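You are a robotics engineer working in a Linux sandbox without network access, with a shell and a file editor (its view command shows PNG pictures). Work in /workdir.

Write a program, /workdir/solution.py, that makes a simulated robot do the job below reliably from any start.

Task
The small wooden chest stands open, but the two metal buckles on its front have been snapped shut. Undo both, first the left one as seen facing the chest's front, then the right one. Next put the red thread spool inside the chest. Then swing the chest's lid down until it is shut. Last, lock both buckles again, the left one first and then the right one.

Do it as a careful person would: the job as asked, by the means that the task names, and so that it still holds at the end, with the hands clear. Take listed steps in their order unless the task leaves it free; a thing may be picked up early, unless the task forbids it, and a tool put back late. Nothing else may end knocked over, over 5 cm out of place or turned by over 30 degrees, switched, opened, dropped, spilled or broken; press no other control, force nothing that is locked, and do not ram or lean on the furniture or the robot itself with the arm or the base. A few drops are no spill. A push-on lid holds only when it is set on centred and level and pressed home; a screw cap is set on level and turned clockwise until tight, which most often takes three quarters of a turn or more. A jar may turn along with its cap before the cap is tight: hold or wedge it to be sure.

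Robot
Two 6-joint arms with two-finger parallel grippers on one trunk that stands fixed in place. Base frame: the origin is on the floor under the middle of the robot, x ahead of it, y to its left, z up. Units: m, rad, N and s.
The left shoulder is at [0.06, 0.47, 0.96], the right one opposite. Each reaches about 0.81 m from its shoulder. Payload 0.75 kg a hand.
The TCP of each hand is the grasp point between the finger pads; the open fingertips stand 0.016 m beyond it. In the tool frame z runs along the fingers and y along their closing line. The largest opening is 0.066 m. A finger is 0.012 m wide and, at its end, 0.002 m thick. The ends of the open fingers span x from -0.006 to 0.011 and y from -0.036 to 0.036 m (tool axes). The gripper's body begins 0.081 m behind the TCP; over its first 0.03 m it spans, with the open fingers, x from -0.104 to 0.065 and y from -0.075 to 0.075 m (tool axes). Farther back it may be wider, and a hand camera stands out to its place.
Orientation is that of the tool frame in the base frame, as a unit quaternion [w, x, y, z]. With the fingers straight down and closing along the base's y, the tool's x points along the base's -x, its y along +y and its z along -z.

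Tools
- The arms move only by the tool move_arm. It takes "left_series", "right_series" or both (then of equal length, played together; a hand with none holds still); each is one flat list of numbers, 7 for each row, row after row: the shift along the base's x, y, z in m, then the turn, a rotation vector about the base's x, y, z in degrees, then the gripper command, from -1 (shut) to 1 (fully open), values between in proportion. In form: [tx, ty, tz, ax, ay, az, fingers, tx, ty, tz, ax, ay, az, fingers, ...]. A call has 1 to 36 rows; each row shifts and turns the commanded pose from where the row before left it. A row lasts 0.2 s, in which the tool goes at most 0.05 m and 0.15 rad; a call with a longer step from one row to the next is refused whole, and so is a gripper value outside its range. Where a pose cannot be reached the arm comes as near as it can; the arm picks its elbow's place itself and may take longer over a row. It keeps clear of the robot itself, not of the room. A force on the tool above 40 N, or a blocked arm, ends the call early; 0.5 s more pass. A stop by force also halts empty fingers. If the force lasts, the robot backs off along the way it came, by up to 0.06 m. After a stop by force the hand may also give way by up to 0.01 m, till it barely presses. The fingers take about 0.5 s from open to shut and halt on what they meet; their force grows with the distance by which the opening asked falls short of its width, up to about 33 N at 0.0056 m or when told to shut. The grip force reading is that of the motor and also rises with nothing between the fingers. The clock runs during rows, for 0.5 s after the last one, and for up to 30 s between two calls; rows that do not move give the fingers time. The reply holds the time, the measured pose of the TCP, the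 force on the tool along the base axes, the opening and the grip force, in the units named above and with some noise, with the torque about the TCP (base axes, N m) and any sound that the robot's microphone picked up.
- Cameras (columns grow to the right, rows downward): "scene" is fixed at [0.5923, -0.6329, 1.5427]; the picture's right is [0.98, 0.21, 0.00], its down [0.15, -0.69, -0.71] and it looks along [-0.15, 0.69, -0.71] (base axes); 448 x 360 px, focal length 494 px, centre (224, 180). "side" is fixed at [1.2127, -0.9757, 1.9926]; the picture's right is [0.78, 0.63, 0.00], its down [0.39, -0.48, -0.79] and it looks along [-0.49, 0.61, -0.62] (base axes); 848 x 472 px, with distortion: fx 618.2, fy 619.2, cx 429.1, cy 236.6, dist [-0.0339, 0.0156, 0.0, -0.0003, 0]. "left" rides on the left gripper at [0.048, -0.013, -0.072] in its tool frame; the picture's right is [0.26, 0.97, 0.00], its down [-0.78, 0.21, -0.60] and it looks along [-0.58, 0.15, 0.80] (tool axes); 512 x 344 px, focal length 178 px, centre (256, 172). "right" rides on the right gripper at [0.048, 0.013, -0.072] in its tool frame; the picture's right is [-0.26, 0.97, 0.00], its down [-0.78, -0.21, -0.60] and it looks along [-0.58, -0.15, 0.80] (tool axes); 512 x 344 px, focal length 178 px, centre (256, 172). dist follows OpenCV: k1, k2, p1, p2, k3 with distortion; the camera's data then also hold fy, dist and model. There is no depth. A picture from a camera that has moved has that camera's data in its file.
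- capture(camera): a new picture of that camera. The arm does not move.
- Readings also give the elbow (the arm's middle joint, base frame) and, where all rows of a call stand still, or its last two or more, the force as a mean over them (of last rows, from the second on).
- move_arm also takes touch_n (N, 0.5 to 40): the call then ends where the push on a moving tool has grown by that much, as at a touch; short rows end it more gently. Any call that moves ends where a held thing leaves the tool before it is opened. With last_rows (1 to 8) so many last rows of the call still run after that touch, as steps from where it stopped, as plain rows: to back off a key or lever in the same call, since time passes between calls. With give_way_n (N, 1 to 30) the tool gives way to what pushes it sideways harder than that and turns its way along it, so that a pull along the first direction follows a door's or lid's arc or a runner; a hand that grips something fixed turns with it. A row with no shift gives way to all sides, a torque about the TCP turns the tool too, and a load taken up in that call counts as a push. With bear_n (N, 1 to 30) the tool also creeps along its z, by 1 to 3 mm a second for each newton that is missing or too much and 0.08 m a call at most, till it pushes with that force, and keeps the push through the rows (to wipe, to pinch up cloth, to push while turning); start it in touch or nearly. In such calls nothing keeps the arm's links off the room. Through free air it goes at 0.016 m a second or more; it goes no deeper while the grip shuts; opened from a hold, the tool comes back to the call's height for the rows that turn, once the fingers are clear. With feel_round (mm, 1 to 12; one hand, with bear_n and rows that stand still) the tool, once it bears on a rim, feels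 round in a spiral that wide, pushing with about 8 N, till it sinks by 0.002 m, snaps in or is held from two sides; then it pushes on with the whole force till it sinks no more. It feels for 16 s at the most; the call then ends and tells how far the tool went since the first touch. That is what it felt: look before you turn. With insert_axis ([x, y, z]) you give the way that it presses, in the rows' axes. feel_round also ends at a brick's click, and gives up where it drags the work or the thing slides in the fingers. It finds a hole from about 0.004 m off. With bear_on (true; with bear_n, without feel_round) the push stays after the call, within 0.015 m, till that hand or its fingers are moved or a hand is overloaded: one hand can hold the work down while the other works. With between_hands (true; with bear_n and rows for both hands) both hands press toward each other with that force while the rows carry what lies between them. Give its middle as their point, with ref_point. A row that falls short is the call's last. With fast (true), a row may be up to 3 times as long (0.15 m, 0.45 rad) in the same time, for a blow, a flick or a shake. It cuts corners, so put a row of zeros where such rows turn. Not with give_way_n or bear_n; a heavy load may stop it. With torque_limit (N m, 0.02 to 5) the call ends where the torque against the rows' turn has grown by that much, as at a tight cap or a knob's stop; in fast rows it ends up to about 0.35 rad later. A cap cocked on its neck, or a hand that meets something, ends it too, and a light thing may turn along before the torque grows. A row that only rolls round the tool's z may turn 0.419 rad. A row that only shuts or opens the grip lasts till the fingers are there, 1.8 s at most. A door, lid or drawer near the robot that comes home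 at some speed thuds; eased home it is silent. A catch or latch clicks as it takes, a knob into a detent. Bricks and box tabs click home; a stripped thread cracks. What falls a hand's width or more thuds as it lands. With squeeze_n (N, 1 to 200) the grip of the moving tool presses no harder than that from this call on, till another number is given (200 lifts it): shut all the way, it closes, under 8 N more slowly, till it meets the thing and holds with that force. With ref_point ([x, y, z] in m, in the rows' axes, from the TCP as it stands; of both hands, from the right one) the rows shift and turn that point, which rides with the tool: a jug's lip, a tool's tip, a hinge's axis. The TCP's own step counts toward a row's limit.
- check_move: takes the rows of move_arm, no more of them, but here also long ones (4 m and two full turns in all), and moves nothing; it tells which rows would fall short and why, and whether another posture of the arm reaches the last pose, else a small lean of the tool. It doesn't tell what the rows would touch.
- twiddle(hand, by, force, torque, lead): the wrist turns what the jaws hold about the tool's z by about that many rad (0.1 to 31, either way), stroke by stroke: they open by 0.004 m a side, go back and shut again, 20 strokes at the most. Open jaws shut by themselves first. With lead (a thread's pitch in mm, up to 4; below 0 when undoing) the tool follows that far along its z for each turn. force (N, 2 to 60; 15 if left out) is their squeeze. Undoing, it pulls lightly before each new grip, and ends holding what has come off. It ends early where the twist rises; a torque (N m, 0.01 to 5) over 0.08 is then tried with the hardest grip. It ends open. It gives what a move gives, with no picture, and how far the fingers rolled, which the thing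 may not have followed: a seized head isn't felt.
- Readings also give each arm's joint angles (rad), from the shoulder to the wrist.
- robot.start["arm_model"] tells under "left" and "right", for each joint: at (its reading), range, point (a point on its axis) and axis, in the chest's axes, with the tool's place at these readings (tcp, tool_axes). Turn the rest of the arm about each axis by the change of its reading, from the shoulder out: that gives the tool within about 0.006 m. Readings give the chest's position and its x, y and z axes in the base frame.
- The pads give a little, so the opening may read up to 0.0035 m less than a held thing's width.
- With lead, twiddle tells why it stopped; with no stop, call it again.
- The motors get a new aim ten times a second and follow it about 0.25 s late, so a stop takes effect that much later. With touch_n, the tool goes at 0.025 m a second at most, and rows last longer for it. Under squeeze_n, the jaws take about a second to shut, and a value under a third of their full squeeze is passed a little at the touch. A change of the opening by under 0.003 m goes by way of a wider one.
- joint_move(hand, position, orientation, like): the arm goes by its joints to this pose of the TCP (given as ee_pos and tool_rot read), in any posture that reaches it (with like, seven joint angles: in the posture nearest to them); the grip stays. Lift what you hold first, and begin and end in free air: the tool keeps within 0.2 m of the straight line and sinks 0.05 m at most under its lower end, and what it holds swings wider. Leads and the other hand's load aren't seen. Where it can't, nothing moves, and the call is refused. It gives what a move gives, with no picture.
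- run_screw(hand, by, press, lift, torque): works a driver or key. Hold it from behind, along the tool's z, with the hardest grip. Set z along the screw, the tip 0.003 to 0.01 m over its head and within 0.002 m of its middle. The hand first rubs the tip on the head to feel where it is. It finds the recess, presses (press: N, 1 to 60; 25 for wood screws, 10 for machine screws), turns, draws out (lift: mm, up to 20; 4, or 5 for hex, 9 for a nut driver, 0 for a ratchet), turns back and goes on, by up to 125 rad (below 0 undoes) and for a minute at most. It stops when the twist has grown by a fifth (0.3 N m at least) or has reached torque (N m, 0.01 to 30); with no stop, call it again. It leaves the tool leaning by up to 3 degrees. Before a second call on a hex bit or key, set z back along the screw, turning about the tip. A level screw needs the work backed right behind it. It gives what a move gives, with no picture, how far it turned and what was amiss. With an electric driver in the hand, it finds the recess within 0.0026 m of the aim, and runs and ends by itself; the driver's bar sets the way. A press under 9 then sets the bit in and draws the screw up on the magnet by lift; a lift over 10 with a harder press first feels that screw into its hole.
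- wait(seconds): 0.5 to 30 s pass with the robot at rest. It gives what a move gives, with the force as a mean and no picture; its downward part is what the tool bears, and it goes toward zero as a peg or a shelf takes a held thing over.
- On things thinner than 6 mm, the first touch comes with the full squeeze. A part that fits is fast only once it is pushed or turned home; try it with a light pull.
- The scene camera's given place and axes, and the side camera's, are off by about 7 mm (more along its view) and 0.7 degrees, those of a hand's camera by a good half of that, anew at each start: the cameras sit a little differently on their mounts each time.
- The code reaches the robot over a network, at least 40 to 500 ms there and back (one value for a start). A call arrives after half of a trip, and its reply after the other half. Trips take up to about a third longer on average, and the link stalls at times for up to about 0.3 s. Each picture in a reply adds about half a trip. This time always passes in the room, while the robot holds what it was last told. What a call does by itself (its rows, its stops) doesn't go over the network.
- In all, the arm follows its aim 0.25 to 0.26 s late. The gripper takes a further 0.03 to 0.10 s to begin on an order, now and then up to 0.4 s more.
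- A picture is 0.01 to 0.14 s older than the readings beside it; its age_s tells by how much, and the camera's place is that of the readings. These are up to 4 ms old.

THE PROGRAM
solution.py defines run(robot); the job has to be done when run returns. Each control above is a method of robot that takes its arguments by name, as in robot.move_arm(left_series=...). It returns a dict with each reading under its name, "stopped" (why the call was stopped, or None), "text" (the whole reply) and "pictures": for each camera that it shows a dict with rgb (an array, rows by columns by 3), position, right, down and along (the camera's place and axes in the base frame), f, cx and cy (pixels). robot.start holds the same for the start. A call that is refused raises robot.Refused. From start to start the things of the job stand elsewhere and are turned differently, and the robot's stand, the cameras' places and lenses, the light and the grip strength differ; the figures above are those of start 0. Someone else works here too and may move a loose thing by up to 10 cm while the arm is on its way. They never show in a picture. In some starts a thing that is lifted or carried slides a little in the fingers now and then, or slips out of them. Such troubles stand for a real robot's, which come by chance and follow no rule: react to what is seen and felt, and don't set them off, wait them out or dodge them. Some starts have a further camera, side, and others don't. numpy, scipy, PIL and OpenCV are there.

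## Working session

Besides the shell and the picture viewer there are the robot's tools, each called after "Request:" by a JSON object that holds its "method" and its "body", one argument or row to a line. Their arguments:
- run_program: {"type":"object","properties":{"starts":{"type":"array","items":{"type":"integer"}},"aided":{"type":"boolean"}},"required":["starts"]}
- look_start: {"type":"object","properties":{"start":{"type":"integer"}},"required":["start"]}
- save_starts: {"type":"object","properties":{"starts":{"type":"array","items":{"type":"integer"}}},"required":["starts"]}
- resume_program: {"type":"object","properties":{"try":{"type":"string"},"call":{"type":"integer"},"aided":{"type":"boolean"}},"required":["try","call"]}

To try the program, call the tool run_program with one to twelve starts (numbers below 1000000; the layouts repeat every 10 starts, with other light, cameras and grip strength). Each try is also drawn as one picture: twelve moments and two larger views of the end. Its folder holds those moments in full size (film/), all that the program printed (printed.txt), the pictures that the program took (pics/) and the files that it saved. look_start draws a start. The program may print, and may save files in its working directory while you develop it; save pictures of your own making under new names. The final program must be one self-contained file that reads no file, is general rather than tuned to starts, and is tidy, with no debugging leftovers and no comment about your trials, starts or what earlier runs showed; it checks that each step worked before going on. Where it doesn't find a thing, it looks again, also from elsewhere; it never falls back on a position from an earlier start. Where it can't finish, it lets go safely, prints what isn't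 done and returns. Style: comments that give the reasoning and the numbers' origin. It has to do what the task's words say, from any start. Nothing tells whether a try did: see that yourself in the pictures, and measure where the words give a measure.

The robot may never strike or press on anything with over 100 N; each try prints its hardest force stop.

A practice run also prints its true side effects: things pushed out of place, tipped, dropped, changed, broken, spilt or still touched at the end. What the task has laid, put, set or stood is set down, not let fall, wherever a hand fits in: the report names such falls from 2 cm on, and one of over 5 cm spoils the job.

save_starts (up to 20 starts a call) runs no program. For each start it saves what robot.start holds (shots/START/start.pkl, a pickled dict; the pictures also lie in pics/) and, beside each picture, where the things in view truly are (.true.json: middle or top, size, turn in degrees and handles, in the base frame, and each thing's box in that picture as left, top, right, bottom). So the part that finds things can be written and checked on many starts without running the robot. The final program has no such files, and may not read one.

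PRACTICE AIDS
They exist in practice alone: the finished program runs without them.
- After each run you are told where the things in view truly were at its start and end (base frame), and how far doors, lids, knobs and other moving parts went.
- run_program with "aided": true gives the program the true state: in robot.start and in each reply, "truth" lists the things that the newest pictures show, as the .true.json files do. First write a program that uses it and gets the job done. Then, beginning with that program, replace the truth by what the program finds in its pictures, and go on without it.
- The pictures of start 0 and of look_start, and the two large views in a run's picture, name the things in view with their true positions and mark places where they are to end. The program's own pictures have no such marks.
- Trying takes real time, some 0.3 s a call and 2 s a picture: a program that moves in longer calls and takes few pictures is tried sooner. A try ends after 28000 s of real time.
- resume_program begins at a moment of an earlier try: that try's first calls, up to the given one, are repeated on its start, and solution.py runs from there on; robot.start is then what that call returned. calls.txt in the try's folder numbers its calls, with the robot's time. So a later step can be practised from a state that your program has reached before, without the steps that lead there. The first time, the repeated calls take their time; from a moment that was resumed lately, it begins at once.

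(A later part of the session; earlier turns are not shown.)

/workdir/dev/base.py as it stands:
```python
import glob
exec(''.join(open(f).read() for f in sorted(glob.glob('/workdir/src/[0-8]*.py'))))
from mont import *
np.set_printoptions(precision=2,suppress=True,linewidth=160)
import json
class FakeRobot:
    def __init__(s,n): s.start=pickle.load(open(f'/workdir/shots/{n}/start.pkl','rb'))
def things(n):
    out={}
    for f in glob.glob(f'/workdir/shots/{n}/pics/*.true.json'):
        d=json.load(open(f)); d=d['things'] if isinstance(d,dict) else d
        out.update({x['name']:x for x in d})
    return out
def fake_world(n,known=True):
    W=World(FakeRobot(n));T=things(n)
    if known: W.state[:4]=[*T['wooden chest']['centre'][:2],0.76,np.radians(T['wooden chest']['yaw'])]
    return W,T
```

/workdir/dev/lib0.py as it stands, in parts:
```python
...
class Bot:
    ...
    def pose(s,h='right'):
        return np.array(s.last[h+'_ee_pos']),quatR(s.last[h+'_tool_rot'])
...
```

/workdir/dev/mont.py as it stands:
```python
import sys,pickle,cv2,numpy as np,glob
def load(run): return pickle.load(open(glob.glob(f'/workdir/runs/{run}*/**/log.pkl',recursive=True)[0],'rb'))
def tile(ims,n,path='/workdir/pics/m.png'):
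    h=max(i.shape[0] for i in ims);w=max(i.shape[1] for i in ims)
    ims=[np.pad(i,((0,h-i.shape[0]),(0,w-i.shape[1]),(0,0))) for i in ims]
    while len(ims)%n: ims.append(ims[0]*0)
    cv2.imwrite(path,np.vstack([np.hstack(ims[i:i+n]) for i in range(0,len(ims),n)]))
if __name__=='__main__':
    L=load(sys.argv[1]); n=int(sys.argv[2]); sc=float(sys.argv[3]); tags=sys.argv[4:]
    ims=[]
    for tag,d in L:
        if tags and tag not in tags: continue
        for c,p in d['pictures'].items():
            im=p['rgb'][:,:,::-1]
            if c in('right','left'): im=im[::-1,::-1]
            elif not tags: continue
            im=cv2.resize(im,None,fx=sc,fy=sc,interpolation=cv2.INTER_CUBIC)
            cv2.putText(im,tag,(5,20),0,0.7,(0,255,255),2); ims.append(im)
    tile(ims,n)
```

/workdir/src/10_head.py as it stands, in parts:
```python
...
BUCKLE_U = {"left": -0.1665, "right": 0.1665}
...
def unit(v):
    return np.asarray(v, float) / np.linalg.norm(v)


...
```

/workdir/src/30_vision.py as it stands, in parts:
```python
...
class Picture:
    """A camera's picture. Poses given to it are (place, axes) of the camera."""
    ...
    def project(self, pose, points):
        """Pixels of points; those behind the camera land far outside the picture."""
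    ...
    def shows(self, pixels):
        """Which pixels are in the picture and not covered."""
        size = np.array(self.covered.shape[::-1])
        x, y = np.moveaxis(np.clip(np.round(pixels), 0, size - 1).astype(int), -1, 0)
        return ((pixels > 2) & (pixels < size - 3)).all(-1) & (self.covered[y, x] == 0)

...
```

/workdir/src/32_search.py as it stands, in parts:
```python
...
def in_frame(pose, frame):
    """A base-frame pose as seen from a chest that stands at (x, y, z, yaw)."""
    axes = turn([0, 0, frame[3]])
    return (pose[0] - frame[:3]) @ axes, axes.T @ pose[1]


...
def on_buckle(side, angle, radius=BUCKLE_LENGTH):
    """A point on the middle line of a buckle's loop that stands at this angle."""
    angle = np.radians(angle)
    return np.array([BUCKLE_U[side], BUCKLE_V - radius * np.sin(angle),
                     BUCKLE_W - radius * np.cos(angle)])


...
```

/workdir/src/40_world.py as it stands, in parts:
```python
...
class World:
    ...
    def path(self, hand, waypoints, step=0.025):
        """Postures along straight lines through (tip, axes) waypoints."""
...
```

```bash
cd /workdir/dev; cat > v4.py <<'E'
from base import *
from scipy.optimize import least_squares
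D=[]
for run in ('010','011'):
  for tag,d in load(run):
    if 'pose' not in d or d.get('found',0)<0.75 or 'right' not in d['pictures']: continue
    P=Picture(d['pictures']['right']);P.pose=d['pose'];P.covered=d['covered']
    for side in BUCKLE_U:
        t=d['truth'].get(side+' chest buckle',{}).get('now')
        e=P.pose[0]-on_buckle(side,0,0)
        if t is None or np.linalg.norm(e)>0.2 or tag.endswith('g'): continue
        m=on_buckle(side,t);ac=unit(np.cross([1,0,0],m-P.pose[0]))
        offs=np.arange(-0.006,0.006,0.0002);us=np.arange(-0.02,0.0201,0.0005)
        pts=m+us[:,None]*[1,0,0]+offs[:,None,None]*ac
        im=cv2.remap(P.smooth,P.project(P.pose,pts).astype(np.float32),None,cv2.INTER_LINEAR).mean(2)
        prof=im[:,20:61].mean(1);i=prof.argmax()
        if prof[i]<1.5*np.median(prof): continue
        w=np.maximum(prof-(prof[i]+np.median(prof))/2,0)*(abs(offs-offs[i])<0.003);o=(w*offs).sum()/w.sum()
        line=im[max(i-3,0):i+4].mean(0);b=us[line>(line[20:61].mean()+np.median(prof))/2]
        D.append((side,t,m+o*ac,ac));print(run,tag,t,'off %.1f'%(o*1000),'ends',b.min()*1000,b.max()*1000,'width',(w>0).sum()*0.2)
def f(x):
    return [1000*(np.array([p[0],x[0]-x[2]*np.sin(np.radians(t+x[3])),x[1]-x[2]*np.cos(np.radians(t+x[3]))])-p)@ac for s,t,p,ac in D]
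r=least_squares(f,[-0.093,0.066,0.02,0],x_scale=[1e-3,1e-3,1e-3,1]);print(r.x*[1000,1000,1000,1],r.fun)
r=least_squares(lambda x:f([*x,0]),[-0.093,0.066,0.02],x_scale=[1e-3,1e-3,1e-3]);print(r.x*1000,r.fun)
E
python3 v4.py
```

```text
010 L1d 170.0 off 0.8 ends -19.0 13.000000000000028 width 2.2
010 L1e 170.0 off 0.7 ends -18.0 12.500000000000028 width 2.2
010 L1j 98.6 off 0.5 ends -12.499999999999993 12.000000000000028 width 2.2
010 L2d 98.6 off 0.8 ends -20.0 13.000000000000028 width 2.2
010 L2e 98.6 off 0.7 ends -19.5 12.500000000000028 width 2.0
010 L2j 0.7 off 0.7 ends -18.0 12.000000000000028 width 2.2
010 Rb 170.0 off 0.9 ends -13.499999999999995 20.000000000000036 width 2.4000000000000004
010 R1d 170.0 off 2.1 ends -11.999999999999993 12.500000000000028 width 2.2
010 R1e 170.0 off 2.1 ends -11.999999999999993 12.000000000000028 width 2.2
010 R1j 113.2 off 0.6 ends -11.999999999999993 20.000000000000036 width 1.8
010 R2d 113.2 off 1.2 ends -12.499999999999993 20.000000000000036 width 2.0
010 R2e 113.2 off 1.2 ends -12.499999999999993 20.000000000000036 width 2.0
010 R2j 1.6 off 0.6 ends -11.999999999999993 20.000000000000036 width 2.2
010 Lbb 0.6 off 0.4 ends -20.0 12.000000000000028 width 2.4000000000000004
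010 L3d 0.6 off 0.8 ends -18.0 12.500000000000028 width 2.2
010 L4d 0.4 off 0.9 ends -20.0 12.500000000000028 width 2.0
010 L4e 0.4 off 0.9 ends -19.5 12.500000000000028 width 2.2
010 L5d 119.7 off 1.2 ends -19.0 12.000000000000028 width 2.4000000000000004
010 L5e 119.7 off 1.3 ends -6.9999999999999885 11.500000000000028 width 2.0
011 Lb 170.0 off 0.7 ends -20.0 13.50000000000003 width 2.4000000000000004
011 L1d 170.0 off 1.1 ends -15.499999999999996 12.500000000000028 width 2.2
011 L1j 127.7 off 0.7 ends -12.499999999999993 12.500000000000028 width 2.2
011 L2j 2.0 off 0.7 ends -13.499999999999995 12.500000000000028 width 2.4000000000000004
011 Rb 170.0 off 0.9 ends -14.499999999999995 20.000000000000036 width 2.6
011 R1d 170.0 off 2.3 ends -12.999999999999995 12.500000000000028 width 2.2
011 R1j 105.3 off 0.8 ends -11.499999999999993 20.000000000000036 width 1.8
011 R2j 4.8 off 0.9 ends -11.999999999999993 20.000000000000036 width 2.0
[-93.31  67.37  20.34  -0.33] [ 0.59  0.74  0.05  0.12  0.21 -0.09  0.12 -0.67 -0.63 -0.05 -0.27 -0.3   0.01  0.29  0.14  0.02  0.06  0.12  0.01  0.29  0.36 -0.   -0.09  0.19 -0.8  -0.18
 -0.25]
[-93.33  67.33  20.28] [ 0.55  0.7   0.13  0.2   0.29 -0.17  0.12 -0.71 -0.68  0.03 -0.2  -0.22 -0.08  0.22  0.11 -0.01  0.04  0.17  0.05  0.3   0.31  0.07 -0.17  0.19 -0.84 -0.09
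 -0.33]
```

```bash
cd /workdir/dev; python3 - <<'E'
from base import *
T=things(0)
for k in T:
    if 'chest' in k or 'strap' in k or 'spool' in k or 'ribbon' in k or 'box' in k: print({a:b for a,b in T[k].items() if a!='box'})
print(list(T))
for r in ('008','009','010','011'):
    print(r,[(t,d['truth'].get('chest lid',{}).get('now'),d['truth'].get('left lid strap',{}).get('now'),d['truth'].get('right lid strap',{}).get('now')) for t,d in load(r) if 'truth' in d and d['truth'].get('chest lid',{}).get('now',95)<90])
E
```

```text
{'name': 'left chest buckle', 'centre': [0.382, 0.023, 0.842], 'handles': [[0.381, 0.023, 0.846]], 'moves': 'turns', 'axis': [-0.71, 0.71, 0.0], 'pivot': [0.384, 0.025, 0.826], 'now': 170.0, 'shut_open': [170.0, 0.0]}
{'name': 'right chest buckle', 'centre': [0.617, -0.212, 0.842], 'handles': [[0.617, -0.213, 0.846]], 'moves': 'turns', 'axis': [-0.71, 0.71, 0.0], 'pivot': [0.619, -0.21, 0.826], 'now': 170.0, 'shut_open': [170.0, 0.0]}
{'name': 'thread spool', 'centre': [0.439, -0.073, 0.781], 'size': [0.028, 0.028, 0.043], 'yaw': -19.0, 'tilt': 0, 'foot_top_z': [0.76, 0.803]}
{'name': 'wooden chest', 'centre': [0.565, -0.029, 0.833], 'size': [0.362, 0.177, 0.147], 'yaw': -45.0, 'tilt': 0, 'foot_top_z': [0.76, 0.907]}
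{'name': 'chest lid', 'centre': [0.65, 0.056, 0.992], 'handles': [[0.649, 0.056, 1.078]], 'moves': 'turns', 'axis': [-0.71, 0.71, 0.0], 'pivot': [0.627, 0.033, 0.907], 'now': 95.0, 'shut_open': [0.0, 95.0]}
{'name': 'left lid strap', 'centre': [0.52, 0.154, 1.039], 'handles': [[0.519, 0.149, 1.004]], 'moves': 'turns', 'axis': [0.71, -0.7, 0.1], 'pivot': [0.52, 0.162, 1.085], 'now': 88.0, 'shut_open': [0.0, -100.0]}
{'name': 'left chest handle', 'centre': [0.391, 0.109, 0.845], 'handles': [[0.386, 0.13, 0.844]], 'moves': 'turns', 'axis': [0.71, 0.71, 0.0], 'pivot': [0.436, 0.101, 0.848], 'now': -0.2, 'shut_open': [-50.0, 78.0]}
['left chest buckle', 'right chest buckle', 'thread spool', 'wooden chest', 'chest lid', 'sponge', 'water jug', 'top right pine drawer', 'left lid strap', 'kettle switch', 'left chest handle', 'spray bottle trigger']
008 [('l80', 86.9, 90.4, None), ('r80', 86.7, 90.4, None), ('l65', 61.5, 73.7, 73.7), ('r65', 61.4, 68.0, 67.7), ('l45', 35.6, 44.4, 44.1), ('r45', 35.4, 44.4, 44.1), ('l30', 32.4, 42.6, 43.9), ('r30', 32.4, 42.6, 43.9), ('l20', 32.3, 42.6, 44.0), ('r20', 32.3, 42.5, 44.0), ('l10', 32.3, 42.5, 44.2), ('r10', 32.3, 42.5, 44.3), ('l5', 32.2, 42.4, 44.5), ('r5', 32.2, 42.4, 44.6), ('lo', 32.2, 42.3, 44.9), ('ro', 32.2, 42.3, 44.9)]
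009 []
010 [('l52', 44.0, 46.8, 46.4), ('r52', 43.9, 46.8, 46.4), ('s1', 43.1, 46.8, 46.4), ('s2', 42.6, 46.8, 46.4), ('s3', 42.2, 46.7, 48.2), ('s4', 40.5, 46.5, 1.1), ('s5', 41.1, 46.4, 0.8), ('t1', 41.4, 46.4, 0.6), ('t2', 41.7, 8.6, 0.3), ('t3', 41.8, 8.6, 0.2), ('u1', 25.4, -9.5, -4.8), ('u2', 25.2, -10.2, -4.8), ('u3', 24.9, 14.8, -5.0), ('u4', 15.9, 12.8, -8.4), ('u5', 15.9, 12.7, -8.4), ('u6', 16.0, 12.7, 9.2), ('u7j', 16.0, 12.7, 9.2), ('u8', 16.0, 12.7, 9.2), ('Lbb', 16.0, 12.7, 9.2), ('L3d', 16.0, 12.7, 9.2), ('L3e', 16.0, 12.7, 9.2), ('L3g', 16.0, 12.7, 9.2), ('L3j', 16.0, 12.7, 9.2), ('L4d', 16.0, 12.7, 9.2), ('L4e', 16.0, 12.7, 9.2), ('L4g', 16.0, 12.7, 9.4), ('L4j', 16.0, 12.7, 9.4), ('L5d', 16.0, 12.7, 9.4), ('L5e', 16.0, 12.7, 9.4), ('L5g', 16.0, 12.7, 9.4), ('L5j', 16.0, 12.7, 9.4), ('Rbb', 16.0, 12.7, 9.4), ('R3d', 16.0, 12.7, 9.4), ('R3e', 16.0, 12.7, 9.4), ('R3g', 16.0, 12.7, 9.6), ('R3j', 16.0, 12.7, 9.6), ('R4d', 16.0, 12.7, 9.6), ('R4e', 16.0, 12.7, 9.6), ('R4g', 16.0, 12.7, 9.7), ('R4j', 16.0, 12.7, 9.7), ('R5d', 16.0, 12.7, 9.7), ('R5e', 16.0, 12.7, 9.7), ('R5g', 16.0, 12.7, 9.7), ('R5j', 16.0, 12.7, 9.7)]
011 [('r52', 44.8, 49.1, 48.8), ('c52', 44.6, 49.1, 48.8), ('s1', 43.9, 49.1, 48.7), ('s3', 43.2, 49.0, 49.1), ('t2', 44.8, 18.7, 0.5), ('t3', 44.8, 18.7, 0.4), ('u29', 32.8, -17.7, -5.3), ('v29', 32.1, 18.5, -5.9), ('u19', 26.3, 15.8, -1.6), ('v19', 26.4, 15.9, -1.5), ('u9', 25.9, 15.9, -2.9), ('v9', 25.9, 16.0, -2.9), ('u-1', 25.6, 15.9, -3.2), ('v-1', 25.6, 15.9, -3.5), ('u6', 3.3, -3.5, 0.0), ('u7j', -0.0, -1.0, 0.1), ('u8', -0.0, -1.0, 0.1), ('Lbb', -0.0, -1.0, 0.1), ('L4d', -0.0, -1.0, 0.1), ('L4g', -0.0, -1.0, 0.1), ('L4j', -0.0, -1.0, 0.1), ('L5g', -0.0, -1.0, 0.1), ('L5j', -0.0, -1.0, 0.1), ('Rbb', -0.0, -1.0, 0.1), ('R4d', -0.0, -1.0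, 0.1), ('R4g', -0.0, -0.9, 0.1), ('R4j', -0.0, -0.9, 0.6), ('R5g', -0.0, -0.9, 0.6), ('R5j', -0.0, -0.9, 0.6)]
```

```bash
cd /workdir; grep -rl goal shots start0 runs 2>/dev/null | head; ls start0 start0/* pics | head -50; python3 - <<'E'
import sys;sys.path.insert(0,'dev')
from mont import *
S={}
for r in ('010','011'):
  for t,d in load(r):
    for k,v in d['truth'].items(): S.setdefault(k,{a:b for a,b in v.items() if a not in('box','name')})
for k,v in S.items(): print(k,v)
E
```

```text
shots/11/start.pkl
shots/7/start.pkl
runs/008_start0/log.pkl
runs/011_start2/log.pkl
pics:
m.png
m1.png
m2.png

start0:
pics

start0/pics:
000_left.json
000_left.png
000_right.json
000_right.png
000_scene.json
000_scene.png
000_side.json
000_side.png
left chest buckle {'centre': [0.382, 0.023, 0.842], 'handles': [[0.381, 0.023, 0.846]], 'moves': 'turns', 'axis': [-0.71, 0.71, 0.0], 'pivot': [0.384, 0.025, 0.826], 'now': 170.0, 'shut_open': [170.0, 0.0]}
right chest buckle {'centre': [0.617, -0.212, 0.842], 'handles': [[0.617, -0.213, 0.846]], 'moves': 'turns', 'axis': [-0.71, 0.71, 0.0], 'pivot': [0.619, -0.21, 0.826], 'now': 170.0, 'shut_open': [170.0, 0.0]}
thread spool {'centre': [0.439, -0.073, 0.781], 'size': [0.028, 0.028, 0.043], 'yaw': -19.0, 'tilt': 0, 'foot_top_z': [0.76, 0.803]}
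wooden chest {'centre': [0.565, -0.029, 0.833], 'size': [0.362, 0.177, 0.147], 'yaw': -45.0, 'tilt': 0, 'foot_top_z': [0.76, 0.907]}
chest lid {'centre': [0.65, 0.056, 0.992], 'handles': [[0.649, 0.056, 1.078]], 'moves': 'turns', 'axis': [-0.71, 0.71, 0.0], 'pivot': [0.627, 0.033, 0.907], 'now': 95.0, 'shut_open': [0.0, 95.0]}
sponge {'centre': [0.46, 0.544, 1.029], 'corners': [[0.513, 0.548, 1.016], [0.436, 0.593, 1.016], [0.406, 0.541, 1.016], [0.483, 0.496, 1.016]], 'top_z': 1.045}
water jug {'centre': [0.346, 0.714, 1.085], 'size': [0.173, 0.12, 0.145], 'yaw': 155.0, 'tilt': 0, 'foot_top_z': [1.013, 1.158], 'handles': [[0.274, 0.748, 1.093]]}
left chest handle {'centre': [0.391, 0.109, 0.845], 'handles': [[0.386, 0.13, 0.844]], 'moves': 'turns', 'axis': [0.71, 0.71, 0.0], 'pivot': [0.436, 0.101, 0.848], 'now': -0.2, 'shut_open': [-50.0, 78.0]}
notions box lid {'centre': [0.641, -0.104, 0.811], 'size': [0.128, 0.15, 0.018], 'yaw': -45.0, 'tilt': 0, 'foot_top_z': [0.802, 0.82]}
left lid strap {'centre': [0.52, 0.154, 1.039], 'handles': [[0.519, 0.149, 1.004]], 'moves': 'turns', 'axis': [0.71, -0.7, 0.1], 'pivot': [0.52, 0.162, 1.085], 'now': 88.0, 'shut_open': [0.0, -100.0]}
notions box {'centre': [0.641, -0.104, 0.845], 'size': [0.122, 0.144, 0.05], 'yaw': -45.0, 'tilt': 0, 'foot_top_z': [0.82, 0.869]}
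right lid strap {'centre': [0.758, -0.084, 1.04], 'handles': [[0.76, -0.092, 1.005]], 'moves': 'turns', 'axis': [0.71, -0.68, 0.19], 'pivot': [0.756, -0.074, 1.085], 'now': 88.0, 'shut_open': [0.0, -100.0]}
right chest handle {'centre': [0.692, -0.192, 0.829], 'handles': [[0.707, -0.192, 0.814]], 'moves': 'turns', 'axis': [-0.71, -0.71, 0.0], 'pivot': [0.695, -0.158, 0.86], 'now': -50.0, 'shut_open': [-50.0, 78.0]}
top right pine drawer {'centre': [0.525, 0.592, 0.872], 'handles': [[0.394, 0.461, 0.899]], 'moves': 'slides', 'axis': [-0.71, -0.71, 0.0], 'now': 0.0, 'shut_open': [0.0, 0.3]}
kettle switch {'centre': [0.227, 0.881, 1.051], 'handles': [[0.226, 0.876, 1.055]], 'moves': 'turns', 'axis': [0.97, -0.26, 0.0], 'pivot': [0.237, 0.919, 1.051], 'now': 0.0, 'shut_open': [0.0, 14.0]}
wooden typewriter shape {'centre': [0.722, 0.15, 0.791], 'size': [0.029, 0.023, 0.002], 'yaw': -23.0, 'tilt': 13, 'foot_top_z': [0.787, 0.795]}
small round pot {'centre': [0.752, 0.186, 0.806], 'size': [0.038, 0.037, 0.024], 'yaw': -35.0, 'tilt': 13, 'foot_top_z': [0.789, 0.823]}
filigree panel {'centre': [0.769, 0.135, 0.785], 'size': [0.035, 0.026, 0.002], 'yaw': -35.0, 'tilt': 13, 'foot_top_z': [0.78, 0.79]}
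charm organiser right clip {'centre': [0.823, 0.033, 0.788], 'handles': [[0.822, 0.031, 0.781]], 'moves': 'turns', 'axis': [-0.82, 0.57, 0.08], 'pivot': [0.824, 0.033, 0.802], 'now': -0.0, 'shut_open': [0.0, 100.0]}
flower brad card {'centre': [0.94, -0.022, 0.764], 'size': [0.061, 0.21, 0.004], 'yaw': -45.0, 'tilt': 1, 'foot_top_z': [0.76, 0.767]}
wooden flower shape {'centre': [0.744, 0.248, 0.818], 'size': [0.028, 0.028, 0.002], 'yaw': -18.0, 'tilt': 25, 'foot_top_z': [0.809, 0.827]}
bead organiser left clip {'centre': [0.739, 0.234, 0.787], 'handles': [[0.738, 0.231, 0.78]], 'moves': 'turns', 'axis': [-0.97, 0.25, 0.0], 'pivot': [0.74, 0.237, 0.8], 'now': -0.0, 'shut_open': [0.0, 100.0]}
filigree corner {'centre': [0.788, 0.241, 0.812], 'size': [0.035, 0.024, 0.002], 'yaw': 145.0, 'tilt': 13, 'foot_top_z': [0.807, 0.817]}
charm organiser lid {'centre': [0.81, 0.152, 0.827], 'handles': [[0.759, 0.082, 0.804]], 'moves': 'turns', 'axis': [-0.82, 0.57, 0.08], 'pivot': [0.864, 0.227, 0.844], 'now': -0.0, 'shut_open': [0.0, 165.0]}
charm organiser box {'centre': [0.81, 0.156, 0.806], 'size': [0.269, 0.184, 0.037], 'yaw': -35.0, 'tilt': 13, 'foot_top_z': [0.759, 0.854]}
heart key charm {'centre': [0.918, 0.099, 0.791], 'size': [0.023, 0.065, 0.002], 'yaw': -31.0, 'tilt': 33, 'foot_top_z': [0.777, 0.805]}
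cat charm {'centre': [0.788, 0.255, 0.817], 'size': [0.017, 0.028, 0.002], 'yaw': -25.0, 'tilt': 13, 'foot_top_z': [0.813, 0.821]}
wooden frame shape {'centre': [0.828, 0.212, 0.812], 'size': [0.029, 0.023, 0.002], 'yaw': -28.0, 'tilt': 18, 'foot_top_z': [0.805, 0.818]}
flower bead {'centre': [0.736, 0.259, 0.816], 'size': [0.019, 0.017, 0.004], 'yaw': -35.0, 'tilt': 13, 'foot_top_z': [0.811, 0.82]}
```

View /workdir/runs/011_start2/film.png

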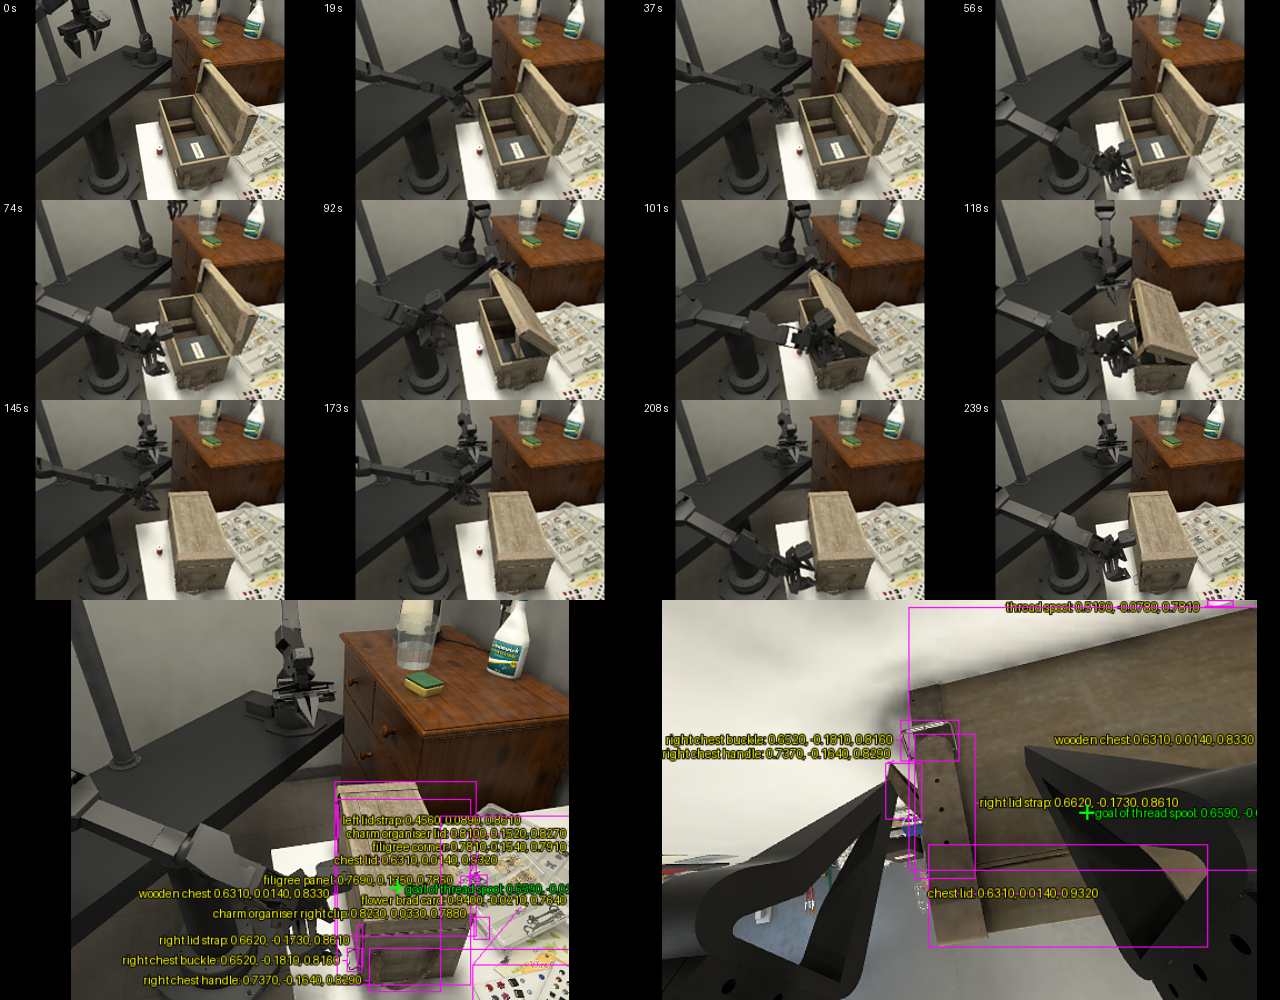

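```bash
cd /workdir/dev; cat > v5.py <<'E'
from base import *
ims=[]
def crop(P,pose,c,tag):
    px=P.project(pose,c);d=np.linalg.norm(pose[0]-c);half=P.focal[0]*0.04/d;S=160;k=2*half/S
    if not P.shows(px): return
    M=np.array([[k,0,px[0]-half],[0,k,px[1]-half]])
    im=cv2.warpAffine(P.rgb[:,:,::-1].copy(),M,(S,S),flags=cv2.INTER_CUBIC|cv2.WARP_INVERSE_MAP)
    f=im.astype(float)+1;red=(f[...,2]-np.maximum(f[...,0],f[...,1]))/f[...,2]
    m=red>0.4
    if m.any(): print(tag,np.median(im[m],0)[::-1],np.percentile(red[m],[10,50,90]),np.percentile(((f[...,1]-f[...,0])/f[...,2])[m],[10,50,90]))
    cv2.putText(im,tag,(2,12),0,0.45,(0,255,255),1);ims.append(im)
for n in range(20):
    W,T=fake_world(n)
    for cam in ('scene','right'):
        P=Picture(W.robot.start['pictures'][cam]);crop(P,P.given,np.array(T['thread spool']['centre']),f'{n}{cam}')
for r in ('010','011'):
    k=0
    for t,d in load(r):
        if 'right' in d['pictures'] and 'thread spool' in d['truth'] and d['found']>0.75 and k<8:
            P=Picture(d['pictures']['right']);c=in_frame((np.array(d['truth']['thread spool']['centre']),np.eye(3)),d['state'][:4])[0];crop(P,d['pose'],c,r+t);k+=1
tile(ims,10)
E
python3 v5.py
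```

```text
0scene [116.  46.  45.] [0.47 0.6  0.65] [0.   0.01 0.01]
0right [146.  63.  64.] [0.44 0.55 0.61] [-0.01  0.    0.01]
1scene [123.  35.  29.] [0.51 0.72 0.77] [0.04 0.06 0.09]
1right [140.  44.  36.] [0.48 0.69 0.73] [0.05 0.06 0.07]
2scene [95. 43. 36.] [0.45 0.55 0.58] [0.05 0.06 0.08]
2right [126.  63.  55.] [0.45 0.52 0.55] [0.05 0.06 0.08]
3scene [88. 36. 35.] [0.46 0.59 0.63] [0.   0.01 0.02]
3right [99. 55. 53.] [0.41 0.45 0.48] [0.01 0.01 0.02]
4scene [164.   59.   60.5] [0.46 0.63 0.67] [-0.02 -0.01  0.  ]
4right [220.  77.  78.] [0.47 0.64 0.67] [-0.01 -0.01 -0.  ]
5scene [127.  43.  45.] [0.57 0.66 0.74] [-0.05 -0.02 -0.01]
5right [120.  55.  50.] [0.43 0.53 0.62] [0.01 0.04 0.05]
6scene [104.  50.  44.] [0.43 0.52 0.56] [0.04 0.06 0.08]
6right [172.  72.  60.] [0.44 0.56 0.65] [0.05 0.06 0.08]
7scene [175.  66.  65.] [0.46 0.62 0.66] [-0.01  0.01  0.02]
7right [90.5 29.  23. ] [0.51 0.69 0.86] [0.04 0.06 0.09]
8scene [118.  44.  38.] [0.49 0.63 0.7 ] [0.04 0.05 0.08]
8right [151.  67.  58.] [0.44 0.55 0.62] [0.04 0.06 0.07]
9scene [149.  58.  61.] [0.45 0.59 0.64] [-0.03 -0.02 -0.01]
9right [119.  37.  31.] [0.46 0.67 0.74] [0.03 0.05 0.08]
10scene [111.  47.  44.] [0.46 0.58 0.6 ] [0.02 0.03 0.04]
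10right [122.  68.  64.] [0.41 0.43 0.46] [0.02 0.03 0.03]
11scene [109.  46.  51.] [0.44 0.54 0.61] [-0.08 -0.05 -0.04]
11right [134.  43.  44.] [0.47 0.67 0.71] [-0.01 -0.01  0.  ]
12scene [118.  50.  55.] [0.44 0.53 0.56] [-0.07 -0.04 -0.03]
12right [173.  93.  86.] [0.41 0.46 0.51] [0.03 0.04 0.04]
13scene [97. 50. 47.] [0.42 0.48 0.52] [0.02 0.03 0.04]
14scene [107.  51.  49.] [0.42 0.51 0.56] [0.01 0.02 0.03]
14right [143.  74.  70.] [0.41 0.47 0.52] [0.02 0.03 0.04]
15scene [114.  50.  49.] [0.44 0.52 0.58] [0.   0.01 0.02]
15right [138.  65.  63.] [0.42 0.51 0.6 ] [0.01 0.02 0.03]
16scene [82. 34. 32.] [0.45 0.58 0.62] [0.01 0.02 0.04]
16right [124.5  60.   62. ] [0.43 0.5  0.55] [-0.03 -0.02 -0.01]
17scene [116.  37.  29.] [0.47 0.68 0.72] [0.05 0.07 0.08]
17right [149.  79.  70.] [0.41 0.46 0.53] [0.05 0.06 0.06]
18scene [127.  47.  46.] [0.5  0.62 0.65] [-0.01  0.    0.03]
19scene [152.  44.  43.] [0.57 0.71 0.76] [0.   0.01 0.02]
19right [134.  56.  52.] [0.44 0.56 0.65] [0.02 0.03 0.04]
010a [156.  62.  61.] [0.47 0.6  0.64] [0.   0.01 0.01]
010L1d [139.  42.  40.] [0.57 0.68 0.72] [0.01 0.02 0.03]
010L1e [128.  38.  36.] [0.58 0.68 0.73] [0.01 0.02 0.03]
010L1g [135.  40.  37.] [0.59 0.68 0.73] [0.01 0.02 0.03]
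010L1j [140.  45.  42.] [0.53 0.67 0.72] [0.01 0.02 0.02]
010L2d [126.  38.  35.] [0.59 0.69 0.73] [0.01 0.02 0.03]
010L2e [128.  39.  37.] [0.58 0.68 0.73] [0.01 0.02 0.03]
010L2j [135.  43.  41.] [0.53 0.67 0.72] [0.01 0.02 0.02]
011a [128.  59.  53.] [0.45 0.53 0.57] [0.04 0.05 0.07]
011Lb [112.  41.  36.] [0.54 0.62 0.64] [0.04 0.05 0.07]
011L1j [118.  44.  39.] [0.53 0.62 0.64] [0.03 0.04 0.06]
011L2j [118.  43.  38.] [0.54 0.62 0.65] [0.03 0.04 0.06]
```

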